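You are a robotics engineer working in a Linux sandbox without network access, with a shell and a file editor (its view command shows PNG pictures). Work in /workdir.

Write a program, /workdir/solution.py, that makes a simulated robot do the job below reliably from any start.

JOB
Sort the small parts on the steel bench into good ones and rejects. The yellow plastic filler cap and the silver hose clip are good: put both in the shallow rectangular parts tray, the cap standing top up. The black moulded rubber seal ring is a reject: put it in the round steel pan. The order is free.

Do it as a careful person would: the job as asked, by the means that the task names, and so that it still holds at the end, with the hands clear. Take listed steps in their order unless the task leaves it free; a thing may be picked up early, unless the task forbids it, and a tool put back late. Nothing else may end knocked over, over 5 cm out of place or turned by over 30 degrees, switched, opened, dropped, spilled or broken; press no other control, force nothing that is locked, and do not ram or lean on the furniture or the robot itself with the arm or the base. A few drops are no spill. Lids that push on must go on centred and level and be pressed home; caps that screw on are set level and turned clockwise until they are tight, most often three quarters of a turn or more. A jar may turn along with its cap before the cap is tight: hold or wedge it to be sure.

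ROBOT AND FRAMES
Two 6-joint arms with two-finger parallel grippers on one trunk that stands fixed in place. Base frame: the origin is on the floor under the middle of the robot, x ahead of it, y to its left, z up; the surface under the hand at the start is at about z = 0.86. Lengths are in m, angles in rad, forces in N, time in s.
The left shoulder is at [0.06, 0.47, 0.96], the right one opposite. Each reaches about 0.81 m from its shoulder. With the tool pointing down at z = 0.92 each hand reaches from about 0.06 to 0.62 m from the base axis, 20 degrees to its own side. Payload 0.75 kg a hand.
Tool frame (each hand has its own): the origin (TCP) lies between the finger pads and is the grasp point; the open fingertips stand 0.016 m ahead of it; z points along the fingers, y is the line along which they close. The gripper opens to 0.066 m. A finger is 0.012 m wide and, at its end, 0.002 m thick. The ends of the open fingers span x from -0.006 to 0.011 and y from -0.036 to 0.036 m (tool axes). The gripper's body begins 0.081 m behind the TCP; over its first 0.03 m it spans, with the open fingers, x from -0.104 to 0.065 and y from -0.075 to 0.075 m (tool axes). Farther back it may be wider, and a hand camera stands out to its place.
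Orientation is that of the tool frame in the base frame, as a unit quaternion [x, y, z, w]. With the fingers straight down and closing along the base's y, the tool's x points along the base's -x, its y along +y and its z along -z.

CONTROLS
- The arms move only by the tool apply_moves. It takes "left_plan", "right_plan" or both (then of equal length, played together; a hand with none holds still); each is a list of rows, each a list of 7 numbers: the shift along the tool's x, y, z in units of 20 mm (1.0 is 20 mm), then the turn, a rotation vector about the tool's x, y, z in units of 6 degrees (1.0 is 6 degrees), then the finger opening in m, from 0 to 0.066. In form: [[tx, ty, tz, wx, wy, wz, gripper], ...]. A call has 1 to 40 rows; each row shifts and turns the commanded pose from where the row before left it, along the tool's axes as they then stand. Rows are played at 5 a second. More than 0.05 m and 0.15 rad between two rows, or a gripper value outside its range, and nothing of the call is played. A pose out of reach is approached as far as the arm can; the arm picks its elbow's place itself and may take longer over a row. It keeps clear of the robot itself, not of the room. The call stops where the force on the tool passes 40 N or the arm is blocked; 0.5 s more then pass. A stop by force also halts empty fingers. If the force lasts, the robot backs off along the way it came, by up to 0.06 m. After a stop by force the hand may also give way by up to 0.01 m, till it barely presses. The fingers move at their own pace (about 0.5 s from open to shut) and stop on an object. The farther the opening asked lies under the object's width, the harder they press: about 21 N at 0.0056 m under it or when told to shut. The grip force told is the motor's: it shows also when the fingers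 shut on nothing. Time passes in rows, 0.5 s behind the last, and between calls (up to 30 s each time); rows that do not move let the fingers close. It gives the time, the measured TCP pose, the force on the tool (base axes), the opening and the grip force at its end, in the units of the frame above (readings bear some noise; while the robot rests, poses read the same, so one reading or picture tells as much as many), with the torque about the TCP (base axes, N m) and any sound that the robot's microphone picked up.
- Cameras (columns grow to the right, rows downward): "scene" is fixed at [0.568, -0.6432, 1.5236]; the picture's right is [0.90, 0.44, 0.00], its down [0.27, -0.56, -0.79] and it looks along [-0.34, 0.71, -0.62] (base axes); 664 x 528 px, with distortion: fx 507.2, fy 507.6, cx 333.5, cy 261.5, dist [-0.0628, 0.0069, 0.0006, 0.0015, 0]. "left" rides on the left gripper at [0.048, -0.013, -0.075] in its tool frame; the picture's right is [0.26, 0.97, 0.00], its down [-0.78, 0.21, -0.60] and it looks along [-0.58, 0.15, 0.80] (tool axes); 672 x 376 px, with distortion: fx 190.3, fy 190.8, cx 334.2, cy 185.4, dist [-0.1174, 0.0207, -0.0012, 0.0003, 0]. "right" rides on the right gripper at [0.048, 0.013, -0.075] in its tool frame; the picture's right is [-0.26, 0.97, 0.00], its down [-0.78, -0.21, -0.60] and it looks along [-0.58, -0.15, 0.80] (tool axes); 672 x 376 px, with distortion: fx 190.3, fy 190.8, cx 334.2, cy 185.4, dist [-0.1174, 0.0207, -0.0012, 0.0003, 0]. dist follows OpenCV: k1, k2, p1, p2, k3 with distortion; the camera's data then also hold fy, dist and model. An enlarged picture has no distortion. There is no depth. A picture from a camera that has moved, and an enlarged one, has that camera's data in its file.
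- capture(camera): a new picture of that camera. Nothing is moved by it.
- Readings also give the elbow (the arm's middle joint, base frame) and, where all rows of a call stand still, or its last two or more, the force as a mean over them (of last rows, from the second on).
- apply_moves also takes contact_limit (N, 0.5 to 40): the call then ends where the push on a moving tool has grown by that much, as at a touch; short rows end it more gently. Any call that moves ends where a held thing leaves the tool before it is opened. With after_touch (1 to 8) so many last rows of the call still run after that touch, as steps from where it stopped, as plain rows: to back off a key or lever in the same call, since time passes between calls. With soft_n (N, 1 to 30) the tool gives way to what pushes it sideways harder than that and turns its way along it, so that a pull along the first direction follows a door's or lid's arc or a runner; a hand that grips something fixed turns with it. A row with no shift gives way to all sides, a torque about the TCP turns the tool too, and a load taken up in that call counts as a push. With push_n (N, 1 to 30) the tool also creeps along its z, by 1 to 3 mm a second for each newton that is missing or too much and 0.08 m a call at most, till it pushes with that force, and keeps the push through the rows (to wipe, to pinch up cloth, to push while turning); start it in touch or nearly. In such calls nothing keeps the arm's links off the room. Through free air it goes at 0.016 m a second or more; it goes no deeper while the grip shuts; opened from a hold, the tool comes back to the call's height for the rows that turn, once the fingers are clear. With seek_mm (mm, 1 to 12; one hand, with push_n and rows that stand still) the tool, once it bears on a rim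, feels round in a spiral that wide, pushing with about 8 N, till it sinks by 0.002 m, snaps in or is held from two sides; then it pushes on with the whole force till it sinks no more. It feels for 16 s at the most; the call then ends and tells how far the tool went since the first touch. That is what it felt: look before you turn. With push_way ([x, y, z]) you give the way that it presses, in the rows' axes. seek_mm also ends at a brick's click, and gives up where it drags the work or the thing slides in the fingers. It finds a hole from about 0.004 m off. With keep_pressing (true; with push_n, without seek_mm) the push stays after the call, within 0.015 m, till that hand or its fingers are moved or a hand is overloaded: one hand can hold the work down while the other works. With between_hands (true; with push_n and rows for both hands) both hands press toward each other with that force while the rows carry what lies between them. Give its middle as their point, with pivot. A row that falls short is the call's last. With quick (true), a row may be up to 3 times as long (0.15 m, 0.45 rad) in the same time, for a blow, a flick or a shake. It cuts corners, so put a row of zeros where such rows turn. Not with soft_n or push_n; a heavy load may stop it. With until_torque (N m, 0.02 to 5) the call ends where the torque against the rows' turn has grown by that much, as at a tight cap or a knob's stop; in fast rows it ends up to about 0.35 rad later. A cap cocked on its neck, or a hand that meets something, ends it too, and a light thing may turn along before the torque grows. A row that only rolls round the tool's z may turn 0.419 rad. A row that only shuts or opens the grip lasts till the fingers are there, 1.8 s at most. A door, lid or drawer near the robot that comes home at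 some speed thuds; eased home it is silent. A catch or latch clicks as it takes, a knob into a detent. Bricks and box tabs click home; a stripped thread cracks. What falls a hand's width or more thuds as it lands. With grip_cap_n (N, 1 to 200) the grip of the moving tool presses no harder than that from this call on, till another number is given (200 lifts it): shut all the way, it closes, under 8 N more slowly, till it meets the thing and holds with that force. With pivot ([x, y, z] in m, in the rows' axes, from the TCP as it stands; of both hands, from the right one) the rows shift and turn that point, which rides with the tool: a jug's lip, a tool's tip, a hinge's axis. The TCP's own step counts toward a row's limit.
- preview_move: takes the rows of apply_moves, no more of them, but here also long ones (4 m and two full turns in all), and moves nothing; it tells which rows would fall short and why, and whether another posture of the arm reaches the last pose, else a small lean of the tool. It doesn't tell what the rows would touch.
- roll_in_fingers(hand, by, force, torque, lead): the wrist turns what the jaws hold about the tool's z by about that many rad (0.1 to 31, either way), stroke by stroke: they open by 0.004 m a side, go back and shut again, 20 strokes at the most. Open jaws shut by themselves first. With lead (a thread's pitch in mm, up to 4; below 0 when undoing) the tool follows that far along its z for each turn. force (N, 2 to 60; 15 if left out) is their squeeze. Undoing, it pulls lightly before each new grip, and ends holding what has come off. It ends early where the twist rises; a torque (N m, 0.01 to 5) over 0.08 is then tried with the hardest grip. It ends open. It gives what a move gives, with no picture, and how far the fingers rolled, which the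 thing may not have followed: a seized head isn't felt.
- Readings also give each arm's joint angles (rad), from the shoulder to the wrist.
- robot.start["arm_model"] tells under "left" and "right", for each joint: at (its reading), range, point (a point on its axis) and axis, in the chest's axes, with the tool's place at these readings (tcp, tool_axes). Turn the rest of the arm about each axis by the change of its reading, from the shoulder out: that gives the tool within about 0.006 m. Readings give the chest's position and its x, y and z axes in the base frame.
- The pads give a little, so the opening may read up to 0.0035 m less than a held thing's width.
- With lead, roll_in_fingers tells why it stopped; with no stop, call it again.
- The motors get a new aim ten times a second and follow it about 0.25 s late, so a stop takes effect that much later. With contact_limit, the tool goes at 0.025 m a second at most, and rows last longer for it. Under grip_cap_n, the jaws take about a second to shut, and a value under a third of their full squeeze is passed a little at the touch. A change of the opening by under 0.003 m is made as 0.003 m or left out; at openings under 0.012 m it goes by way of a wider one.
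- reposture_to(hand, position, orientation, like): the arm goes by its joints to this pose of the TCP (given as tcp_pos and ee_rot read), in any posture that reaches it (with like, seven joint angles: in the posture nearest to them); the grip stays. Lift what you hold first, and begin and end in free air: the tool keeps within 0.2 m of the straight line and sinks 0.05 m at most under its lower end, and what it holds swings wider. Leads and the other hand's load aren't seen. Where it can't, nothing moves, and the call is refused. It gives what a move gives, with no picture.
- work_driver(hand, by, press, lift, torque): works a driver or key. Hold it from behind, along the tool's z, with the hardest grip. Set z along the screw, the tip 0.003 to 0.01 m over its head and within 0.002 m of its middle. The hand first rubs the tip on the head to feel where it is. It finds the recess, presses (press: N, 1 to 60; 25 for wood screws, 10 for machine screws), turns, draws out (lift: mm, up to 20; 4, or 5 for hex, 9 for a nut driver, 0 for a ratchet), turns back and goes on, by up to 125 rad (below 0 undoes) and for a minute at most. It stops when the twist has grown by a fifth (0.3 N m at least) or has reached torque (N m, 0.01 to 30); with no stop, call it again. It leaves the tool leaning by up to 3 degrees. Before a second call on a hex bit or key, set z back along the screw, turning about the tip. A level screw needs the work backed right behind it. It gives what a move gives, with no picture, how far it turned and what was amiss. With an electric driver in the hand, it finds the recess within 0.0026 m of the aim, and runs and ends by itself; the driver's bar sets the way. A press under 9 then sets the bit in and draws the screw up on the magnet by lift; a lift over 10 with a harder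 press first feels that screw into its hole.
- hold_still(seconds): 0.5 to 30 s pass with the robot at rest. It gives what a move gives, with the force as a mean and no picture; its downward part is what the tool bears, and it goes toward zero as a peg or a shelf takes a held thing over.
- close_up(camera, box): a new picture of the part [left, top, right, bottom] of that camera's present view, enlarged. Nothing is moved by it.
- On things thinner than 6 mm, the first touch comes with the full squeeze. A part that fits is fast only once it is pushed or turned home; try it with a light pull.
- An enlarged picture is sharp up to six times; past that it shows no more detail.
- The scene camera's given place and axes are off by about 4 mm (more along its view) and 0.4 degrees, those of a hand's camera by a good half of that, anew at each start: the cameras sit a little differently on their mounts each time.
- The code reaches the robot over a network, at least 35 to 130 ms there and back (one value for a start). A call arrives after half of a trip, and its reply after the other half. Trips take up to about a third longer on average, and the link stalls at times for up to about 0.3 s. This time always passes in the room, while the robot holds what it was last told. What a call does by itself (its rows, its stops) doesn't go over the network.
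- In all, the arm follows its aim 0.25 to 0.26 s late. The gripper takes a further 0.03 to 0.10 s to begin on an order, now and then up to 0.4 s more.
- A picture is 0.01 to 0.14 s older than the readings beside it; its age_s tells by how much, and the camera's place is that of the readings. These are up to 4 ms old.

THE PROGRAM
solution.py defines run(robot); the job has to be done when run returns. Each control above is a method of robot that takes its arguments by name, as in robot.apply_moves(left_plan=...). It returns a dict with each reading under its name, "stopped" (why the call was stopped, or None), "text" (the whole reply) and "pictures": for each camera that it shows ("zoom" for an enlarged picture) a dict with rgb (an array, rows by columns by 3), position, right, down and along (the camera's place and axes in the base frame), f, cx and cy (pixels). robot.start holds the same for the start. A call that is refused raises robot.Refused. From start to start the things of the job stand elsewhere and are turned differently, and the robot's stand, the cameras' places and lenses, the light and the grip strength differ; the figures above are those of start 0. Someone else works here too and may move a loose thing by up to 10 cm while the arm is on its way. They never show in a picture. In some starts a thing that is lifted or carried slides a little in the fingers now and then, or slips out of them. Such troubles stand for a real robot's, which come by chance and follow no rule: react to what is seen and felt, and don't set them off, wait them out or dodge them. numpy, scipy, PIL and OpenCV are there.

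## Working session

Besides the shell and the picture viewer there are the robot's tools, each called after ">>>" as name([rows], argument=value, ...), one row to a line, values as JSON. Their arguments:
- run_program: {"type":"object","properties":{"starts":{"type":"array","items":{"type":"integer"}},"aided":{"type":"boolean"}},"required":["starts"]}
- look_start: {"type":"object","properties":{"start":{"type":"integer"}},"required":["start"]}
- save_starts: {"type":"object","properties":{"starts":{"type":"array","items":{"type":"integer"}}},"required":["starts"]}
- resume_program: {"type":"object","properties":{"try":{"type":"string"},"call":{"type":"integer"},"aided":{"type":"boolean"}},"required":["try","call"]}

Start 0 reads:
t: 0.0
left_tcp_pos: [0.2766, 0.0874, 1.1114]
left_ee_rot: [0.001, 1.0, 0.005, -0.003]
left_wrist_force: [-0.2, 0.1, -1.6]
left_ft_torque: [-0.06, -0.05, 0.05]
left_finger_gap: 0.066
left_gripper_force: 0.1
left_joint angles: [1.056, 0.335, 0.0, 0.939, 0.0, 1.88, 1.052]
left_elbow: [0.1361, 0.3351, 1.2241]
right_tcp_pos: [0.2674, -0.1127, 1.1121]
right_ee_rot: [0.0, 1.0, -0.004, -0.002]
right_wrist_force: [0.4, -0.2, 0.6]
right_ft_torque: [-0.04, 0.01, -0.01]
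right_finger_gap: 0.066
right_gripper_force: 0.0
right_joint angles: [1.045, 0.22, 0.0, 1.108, 0.0, 1.822, 1.045]
right_elbow: [0.1221, -0.363, 1.2401]
chest position: [-0.0001, 0.0001, 0.9599]
chest axes: [[1.0, -0.0002, 0.0], [0.0002, 1.0, 0.0], [0.0, 0.0, 1.0]]
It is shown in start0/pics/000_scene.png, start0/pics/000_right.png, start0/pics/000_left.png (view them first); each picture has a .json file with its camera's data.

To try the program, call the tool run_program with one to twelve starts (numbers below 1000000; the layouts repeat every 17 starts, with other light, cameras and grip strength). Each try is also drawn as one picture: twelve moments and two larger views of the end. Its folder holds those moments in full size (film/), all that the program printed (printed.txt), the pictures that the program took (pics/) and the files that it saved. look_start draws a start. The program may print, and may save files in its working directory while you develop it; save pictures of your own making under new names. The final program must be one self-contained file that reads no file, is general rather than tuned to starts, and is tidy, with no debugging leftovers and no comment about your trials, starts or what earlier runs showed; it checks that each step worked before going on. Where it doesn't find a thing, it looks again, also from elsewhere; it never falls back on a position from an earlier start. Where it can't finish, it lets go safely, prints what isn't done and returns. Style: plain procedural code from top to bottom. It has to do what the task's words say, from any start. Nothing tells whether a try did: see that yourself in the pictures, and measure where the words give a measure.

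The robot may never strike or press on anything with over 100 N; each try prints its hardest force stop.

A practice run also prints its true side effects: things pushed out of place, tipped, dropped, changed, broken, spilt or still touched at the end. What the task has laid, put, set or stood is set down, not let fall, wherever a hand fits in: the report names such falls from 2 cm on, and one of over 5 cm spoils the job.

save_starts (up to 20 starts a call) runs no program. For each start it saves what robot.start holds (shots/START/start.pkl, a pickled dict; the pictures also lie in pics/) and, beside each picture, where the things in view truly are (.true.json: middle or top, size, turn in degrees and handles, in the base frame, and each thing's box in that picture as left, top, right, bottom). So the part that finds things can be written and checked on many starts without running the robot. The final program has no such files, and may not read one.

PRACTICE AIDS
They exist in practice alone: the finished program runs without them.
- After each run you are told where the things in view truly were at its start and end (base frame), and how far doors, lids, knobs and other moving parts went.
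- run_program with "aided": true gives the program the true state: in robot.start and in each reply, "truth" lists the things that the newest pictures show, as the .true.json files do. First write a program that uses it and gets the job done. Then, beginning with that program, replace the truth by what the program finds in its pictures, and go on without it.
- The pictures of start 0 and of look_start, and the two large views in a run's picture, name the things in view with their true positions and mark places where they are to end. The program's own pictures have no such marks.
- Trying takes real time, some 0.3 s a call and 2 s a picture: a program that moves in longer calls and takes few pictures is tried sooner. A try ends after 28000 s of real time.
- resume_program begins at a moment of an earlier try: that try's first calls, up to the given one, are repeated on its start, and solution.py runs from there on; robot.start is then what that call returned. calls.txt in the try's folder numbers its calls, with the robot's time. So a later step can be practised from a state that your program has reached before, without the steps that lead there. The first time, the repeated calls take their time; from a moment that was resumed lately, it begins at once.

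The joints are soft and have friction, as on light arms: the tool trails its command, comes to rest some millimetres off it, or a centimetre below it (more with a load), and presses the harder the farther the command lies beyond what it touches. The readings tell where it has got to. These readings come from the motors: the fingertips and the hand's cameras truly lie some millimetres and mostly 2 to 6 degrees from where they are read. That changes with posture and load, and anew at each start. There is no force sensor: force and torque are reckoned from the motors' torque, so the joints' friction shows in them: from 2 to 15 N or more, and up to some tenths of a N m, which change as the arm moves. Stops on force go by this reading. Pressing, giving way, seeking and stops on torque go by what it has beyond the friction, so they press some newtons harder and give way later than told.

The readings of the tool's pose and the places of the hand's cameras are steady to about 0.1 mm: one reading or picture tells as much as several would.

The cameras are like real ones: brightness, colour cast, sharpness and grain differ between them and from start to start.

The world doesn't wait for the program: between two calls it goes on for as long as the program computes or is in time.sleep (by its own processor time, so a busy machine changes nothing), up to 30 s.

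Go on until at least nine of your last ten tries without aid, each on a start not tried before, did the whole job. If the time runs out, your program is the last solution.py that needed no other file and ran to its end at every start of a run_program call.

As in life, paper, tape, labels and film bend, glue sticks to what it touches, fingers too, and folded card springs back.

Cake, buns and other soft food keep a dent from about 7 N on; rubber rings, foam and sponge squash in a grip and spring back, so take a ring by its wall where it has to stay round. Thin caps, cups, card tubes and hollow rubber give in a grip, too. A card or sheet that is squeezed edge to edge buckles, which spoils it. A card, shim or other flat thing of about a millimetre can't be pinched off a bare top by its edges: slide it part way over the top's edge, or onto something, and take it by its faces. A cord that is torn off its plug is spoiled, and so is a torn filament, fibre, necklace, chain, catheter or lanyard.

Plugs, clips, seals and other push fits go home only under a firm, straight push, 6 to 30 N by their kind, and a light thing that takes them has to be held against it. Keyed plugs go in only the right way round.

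```bash
cd /workdir; ls -laR . | head -60; cat start0/pics/*.json; nproc; free -g; python3 -c "import cv2, scipy, numpy; print(cv2.__version__, scipy.__version__, numpy.__version__)"; pip list 2>/dev/null
```

```text
.:
total 16
drwxr-xr-x  4 agent agent 4096 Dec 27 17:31 .
drwxr-xr-x 22 root  root  4096 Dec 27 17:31 ..
drwxr-xr-x  2 agent agent 4096 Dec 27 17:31 pics
drwxr-xr-x  3 agent agent 4096 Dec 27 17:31 start0

./pics:
total 8
drwxr-xr-x 2 agent agent 4096 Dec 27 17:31 .
drwxr-xr-x 4 agent agent 4096 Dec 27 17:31 ..

./start0:
total 12
drwxr-xr-x 3 agent agent 4096 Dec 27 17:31 .
drwxr-xr-x 4 agent agent 4096 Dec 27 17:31 ..
drwxr-xr-x 2 agent agent 4096 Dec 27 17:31 pics

./start0/pics:
total 1180
drwxr-xr-x 2 agent agent   4096 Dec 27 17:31 .
drwxr-xr-x 3 agent agent   4096 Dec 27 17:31 ..
-rw-r--r-- 1 agent agent    276 Jan  1  1970 000_left.json
-rw-r--r-- 1 agent agent 327104 Jan  1  1970 000_left.png
-rw-r--r-- 1 agent agent    280 Jan  1  1970 000_right.json
-rw-r--r-- 1 agent agent 358649 Jan  1  1970 000_right.png
-rw-r--r-- 1 agent agent    273 Jan  1  1970 000_scene.json
-rw-r--r-- 1 agent agent 495925 Jan  1  1970 000_scene.png
{"position": [0.2297, 0.0738, 1.1869], "right": [-0.254, 0.9671, 0.0112], "down": [0.7782, 0.1975, 0.5962], "along": [0.5744, 0.1602, -0.8028], "f": 190.3, "cx": 334.2, "cy": 185.4, "fy": 190.8, "dist": [-0.1174, 0.0207, -0.0012, 0.0003, 0], "model": "radial", "age_s": 0.032}{"position": [0.2201, -0.0995, 1.1867], "right": [0.2565, 0.9666, -0.0083], "down": [0.7771, -0.2011, 0.5965], "along": [0.5749, -0.1595, -0.8026], "f": 190.3, "cx": 334.2, "cy": 185.4, "fy": 190.8, "dist": [-0.1174, 0.0207, -0.0012, 0.0003, 0], "model": "radial", "age_s": 0.044}{"position": [0.568, -0.6432, 1.5236], "right": [0.8991, 0.4378, 0.0], "down":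 [0.271, -0.5565, -0.7854], "along": [-0.3438, 0.7062, -0.619], "f": 507.2, "cx": 333.5, "cy": 261.5, "fy": 507.6, "dist": [-0.0628, 0.0069, 0.0006, 0.0015, 0], "model": "radial", "age_s": 0.118}2
               total        used        free      shared  buff/cache   available
Mem:               3           0           3           0           0           3
Swap:              0           0           0
4.12.0 1.16.1 2.3.5
```

View /workdir/start0/pics/000_scene.png

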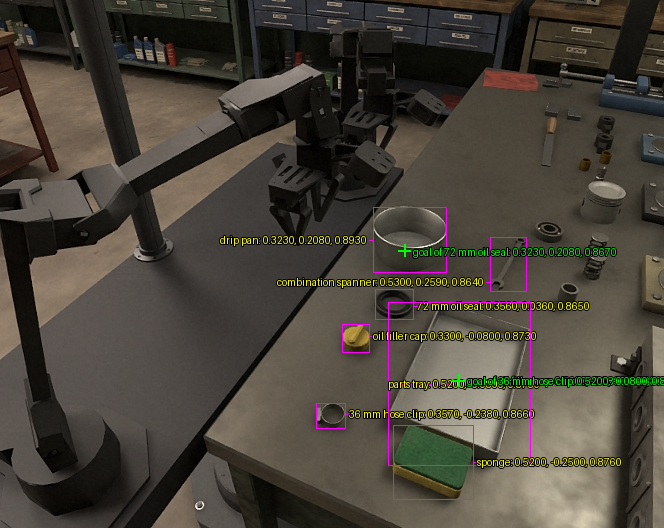

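View /workdir/start0/pics/000_right.png

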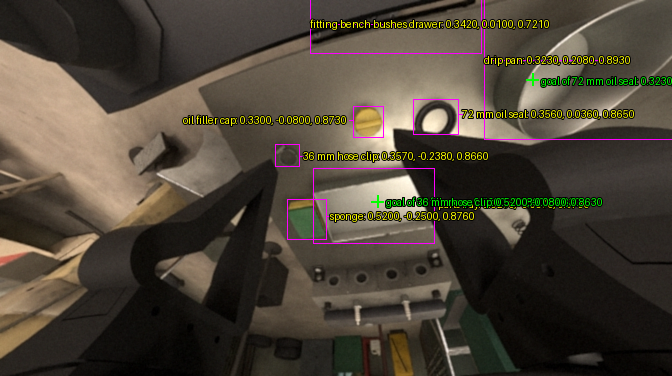

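View /workdir/start0/pics/000_left.png

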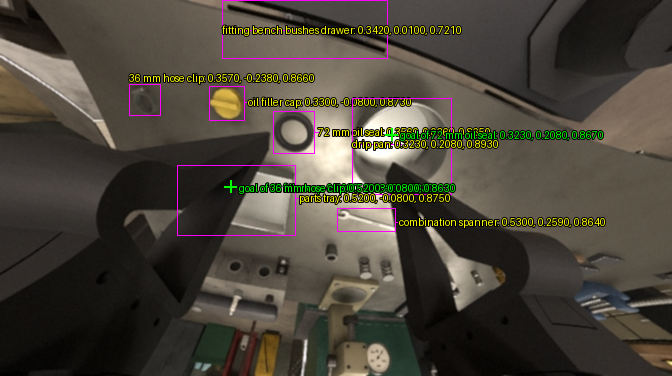

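>>> save_starts(starts=[0,1,2,3,4,5,6,7,8,9,10,11,12,13,14,15,16])

```text
shots/0: start.pkl, pics/000_scene.true.json, pics/000_right.true.json, pics/000_left.true.json
shots/1: start.pkl, pics/000_scene.true.json, pics/000_right.true.json, pics/000_left.true.json
shots/2: start.pkl, pics/000_scene.true.json, pics/000_right.true.json, pics/000_left.true.json
shots/3: start.pkl, pics/000_scene.true.json, pics/000_right.true.json, pics/000_left.true.json
shots/4: start.pkl, pics/000_scene.true.json, pics/000_right.true.json, pics/000_left.true.json
shots/5: start.pkl, pics/000_scene.true.json, pics/000_right.true.json, pics/000_left.true.json
shots/6: start.pkl, pics/000_scene.true.json, pics/000_right.true.json, pics/000_left.true.json
shots/7: start.pkl, pics/000_scene.true.json, pics/000_right.true.json, pics/000_left.true.json
shots/8: start.pkl, pics/000_scene.true.json, pics/000_right.true.json, pics/000_left.true.json
shots/9: start.pkl, pics/000_scene.true.json, pics/000_right.true.json, pics/000_left.true.json
shots/10: start.pkl, pics/000_scene.true.json, pics/000_right.true.json, pics/000_left.true.json
shots/11: start.pkl, pics/000_scene.true.json, pics/000_right.true.json, pics/000_left.true.json
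shots/12: start.pkl, pics/000_scene.true.json, pics/000_right.true.json, pics/000_left.true.json
shots/13: start.pkl, pics/000_scene.true.json, pics/000_right.true.json, pics/000_left.true.json
shots/14: start.pkl, pics/000_scene.true.json, pics/000_right.true.json, pics/000_left.true.json
shots/15: start.pkl, pics/000_scene.true.json, pics/000_right.true.json, pics/000_left.true.json
shots/16: start.pkl, pics/000_scene.true.json, pics/000_right.true.json, pics/000_left.true.json
```

```bash
cd /workdir; ls -R shots/0; cat shots/0/pics/000_scene.true.json; echo; python3 -c "
import pickle, numpy as np
s=pickle.load(open('shots/0/start.pkl','rb'))
for k,v in s.items():
    if k=='pictures':
        for c,p in v.items():
            print(c,{kk:(vv if kk!='rgb' else vv.shape) for kk,vv in p.items()})
    else: print(k,v)
"
```

```text
shots/0:
pics
start.pkl

shots/0/pics:
000_left.json
000_left.png
000_left.true.json
000_right.json
000_right.png
000_right.true.json
000_scene.json
000_scene.png
000_scene.true.json
{"time_s": 0.0, "things": [{"name": "oil filler cap", "centre": [0.33, -0.08, 0.873], "size": [0.046, 0.046, 0.026], "yaw": -90.0, "tilt": 0, "foot_top_z": [0.86, 0.886], "box": [342, 324, 369, 352]}, {"name": "parts tray", "top": [0.52, -0.08, 0.863], "size": [0.24, 0.14], "yaw": -90.0}, {"name": "36 mm hose clip", "centre": [0.357, -0.238, 0.866], "size": [0.043, 0.033, 0.012], "yaw": -155.0, "tilt": 0, "foot_top_z": [0.86, 0.872], "box": [316, 403, 345, 428]}, {"name": "72 mm oil seal", "centre": [0.356, 0.036, 0.865], "size": [0.067, 0.067, 0.01], "yaw": -140.0, "tilt": 0, "foot_top_z": [0.86, 0.87], "box": [375, 289, 413, 319]}, {"name": "drip pan", "centre": [0.323, 0.208, 0.893], "size": [0.152, 0.148, 0.065], "yaw": -180.0, "tilt": 0, "foot_top_z": [0.86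, 0.925], "box": [373, 207, 446, 272]}, {"name": "parts tray", "centre": [0.52, -0.08, 0.875], "size": [0.26, 0.16, 0.03], "yaw": -90.0, "tilt": 0, "foot_top_z": [0.86, 0.89], "box": [388, 302, 530, 465]}, {"name": "sponge", "centre": [0.52, -0.25, 0.876], "corners": [[0.565, -0.28, 0.889], [0.565, -0.22, 0.863], [0.475, -0.22, 0.863], [0.475, -0.28, 0.863]], "top_z": 0.892, "box": [393, 425, 473, 499]}, {"name": "combination spanner", "centre": [0.53, 0.259, 0.864], "size": [0.191, 0.026, 0.007], "yaw": -96.0, "tilt": 0, "foot_top_z": [0.86, 0.867], "box": [490, 237, 526, 291]}, {"name": "fitting bench bushes drawer", "centre": [0.342, 0.01, 0.721], "handles": [[0.184, 0.01, 0.722]], "moves": "slides", "axis": [-1.0, 0.0, 0.0], "now": 0.0, "shut_open": [0.0, 0.288]}]}
stopped None
text t: 0.0
left_tcp_pos: [0.2766, 0.0874, 1.1114]
left_ee_rot: [0.001, 1.0, 0.005, -0.003]
left_wrist_force: [-0.2, 0.1, -1.6]
left_ft_torque: [-0.06, -0.05, 0.05]
left_finger_gap: 0.066
left_gripper_force: 0.1
left_joint angles: [1.056, 0.335, 0.0, 0.939, 0.0, 1.88, 1.052]
left_elbow: [0.1361, 0.3351, 1.2241]
right_tcp_pos: [0.2674, -0.1127, 1.1121]
right_ee_rot: [0.0, 1.0, -0.004, -0.002]
right_wrist_force: [0.4, -0.2, 0.6]
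right_ft_torque: [-0.04, 0.01, -0.01]
right_finger_gap: 0.066
right_gripper_force: 0.0
right_joint angles: [1.045, 0.22, 0.0, 1.108, 0.0, 1.822, 1.045]
right_elbow: [0.1221, -0.363, 1.2401]
chest position: [-0.0001, 0.0001, 0.9599]
chest axes: [[1.0, -0.0002, 0.0], [0.0002, 1.0, 0.0], [0.0, 0.0, 1.0]]
t 0.0
left_tcp_pos [0.2766, 0.0874, 1.1114]
left_ee_rot [0.001, 1.0, 0.005, -0.003]
left_wrist_force [-0.2, 0.1, -1.6]
left_ft_torque [-0.06, -0.05, 0.05]
left_finger_gap 0.066
left_gripper_force 0.1
left_joint angles [1.056, 0.335, 0.0, 0.939, 0.0, 1.88, 1.052]
left_elbow [0.1361, 0.3351, 1.2241]
right_tcp_pos [0.2674, -0.1127, 1.1121]
right_ee_rot [0.0, 1.0, -0.004, -0.002]
right_wrist_force [0.4, -0.2, 0.6]
right_ft_torque [-0.04, 0.01, -0.01]
right_finger_gap 0.066
right_gripper_force 0.0
right_joint angles [1.045, 0.22, 0.0, 1.108, 0.0, 1.822, 1.045]
right_elbow [0.1221, -0.363, 1.2401]
chest position [-0.0001, 0.0001, 0.9599]
chest axes [[1.0, -0.0002, 0.0], [0.0002, 1.0, 0.0], [0.0, 0.0, 1.0]]
scene {'position': array([ 0.568 , -0.6432,  1.5236]), 'right': array([0.8991, 0.4378, 0.    ]), 'down': array([ 0.271 , -0.5565, -0.7854]), 'along': array([-0.3438,  0.7062, -0.619 ]), 'f': 507.2, 'cx': 333.5, 'cy': 261.5, 'fy': 507.6, 'dist': array([-0.0628,  0.0069,  0.0006,  0.0015,  0.    ]), 'model': 'radial', 'age_s': 0.118, 'rgb': (528, 664, 3)}
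right {'position': array([ 0.2201, -0.0995,  1.1867]), 'right': array([ 0.2565,  0.9666, -0.0083]), 'down': array([ 0.7771, -0.2011,  0.5965]), 'along': array([ 0.5749, -0.1595, -0.8026]), 'f': 190.3, 'cx': 334.2, 'cy': 185.4, 'fy': 190.8, 'dist': array([-0.1174,  0.0207, -0.0012,  0.0003,  0.    ]), 'model': 'radial', 'age_s': 0.044, 'rgb': (376, 672, 3)}
left {'position': array([0.2297, 0.0738, 1.1869]), 'right': array([-0.254 ,  0.9671,  0.0112]), 'down': array([0.7782, 0.1975, 0.5962]), 'along': array([ 0.5744,  0.1602, -0.8028]), 'f': 190.3, 'cx': 334.2, 'cy': 185.4, 'fy': 190.8, 'dist': array([-0.1174,  0.0207, -0.0012,  0.0003,  0.    ]), 'model': 'radial', 'age_s': 0.032, 'rgb': (376, 672, 3)}
arm_model {'left': {'at': [1.05592, 0.33598, 0.0, 0.93846, -0.00052, 1.87937, 1.05313], 'range': [[-3.05433, 3.05433], [-1.81514, 1.22173], [0.0, 0.0], [0.03491, 3.10669], [-3.05433, 3.05433], [-1.8326, 2.19911], [-3.05433, 3.05433]], 'point': [[0.06, 0.47, -0.048], [0.06, 0.47, 0.0], [0.06, 0.47, 0.0], [0.1364, 0.335, 0.2636], [0.2306, 0.1685, 0.322], [0.2777, 0.0853, 0.3512], [0.2771, 0.0864, 0.2465]], 'axis': [[0.0, 0.0, -1.0], [0.8703, 0.4925, 0.0], [0.0, 0.0, 0.0], [0.8703, 0.4925, 0.0], [-0.471, 0.8324, -0.292], [0.8703, 0.4926, 0.0006], [0.0056, -0.011, 0.9999]], 'slides': [False, False, False, False, False, False, False], 'tcp': [0.2767, 0.0875, 0.1515], 'tool_axes': [[-1.0, 0.0018, 0.0048], [0.0018, 0.9999, 0.011], [-0.0048, 0.011, -0.9999]]}, 'right': {'at': [1.0451, 0.22044, 0.0, 1.10776, -0.00017, 1.82212, 1.04493], 'range': [[-3.05433, 3.05433], [-1.81514, 1.22173], [0.0, 0.0], [0.03491, 3.10669], [-3.05433, 3.05433], [-1.8326, 2.19911], [-3.05433, 3.05433]], 'point': [[0.06, -0.47, -0.0481], [0.06, -0.47, 0.0], [0.06, -0.47, 0.0], [0.1221, -0.363, 0.2797], [0.2195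, -0.195, 0.3278], [0.2682, -0.1111, 0.3518], [0.2678, -0.1119, 0.247]], 'axis': [[0.0, 0.0, 1.0], [-0.865, 0.5018, 0.0], [0.0, 0.0, 0.0], [-0.865, 0.5018, 0.0], [0.4871, 0.8397, 0.2402], [-0.865, 0.5018, -0.0001], [-0.0043, -0.0076, -1.0]], 'slides': [False, False, False, False, False, False, False], 'tcp': [0.2674, -0.1126, 0.152], 'tool_axes': [[-1.0, 0.0005, 0.0035], [0.0005, 1.0, -0.0076], [-0.0035, -0.0076, -1.0]]}}
```

```bash
cd /workdir; cat > show_truth.py <<'E'
import json,pickle,sys,numpy as np
for s in map(int,sys.argv[1:]):
    T={}
    for c in ['scene','left','right']:
        for t in json.load(open(f'shots/{s}/pics/000_{c}.true.json'))['things']:
            if 'top' in t: continue
            T.setdefault(t['name'],t)
    st=pickle.load(open(f'shots/{s}/start.pkl','rb'))
    print('==',s, st['left_tcp_pos'],st['right_tcp_pos'],st['scene']['position'],st['scene']['along'],st['scene']['f'],st['left']['f'], st['chest position'])
    for n,t in T.items():
        print('   ',n,t['centre'],t.get('size'),t.get('yaw'),t.get('tilt'),t.get('foot_top_z'))
E
python3 show_truth.py $(seq 0 16)
python3 -c "
from PIL import Image
for k,rng in enumerate([range(0,6),range(6,12),range(12,17)]):
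    im=Image.new('RGB',(664*3,528*2))
    for i,s in enumerate(rng):
        im.paste(Image.open(f'shots/{s}/pics/000_scene.png'),(664*(i%3),528*(i//3)))
    im.save(f'/tmp/m{k}.png')
"
```

```text
Traceback (most recent call last):
  File "/workdir/show_truth.py", line 9, in <module>
    print('==',s, st['left_tcp_pos'],st['right_tcp_pos'],st['scene']['position'],st['scene']['along'],st['scene']['f'],st['left']['f'], st['chest position'])
                                                         ~~^^^^^^^^^
KeyError: 'scene'
```

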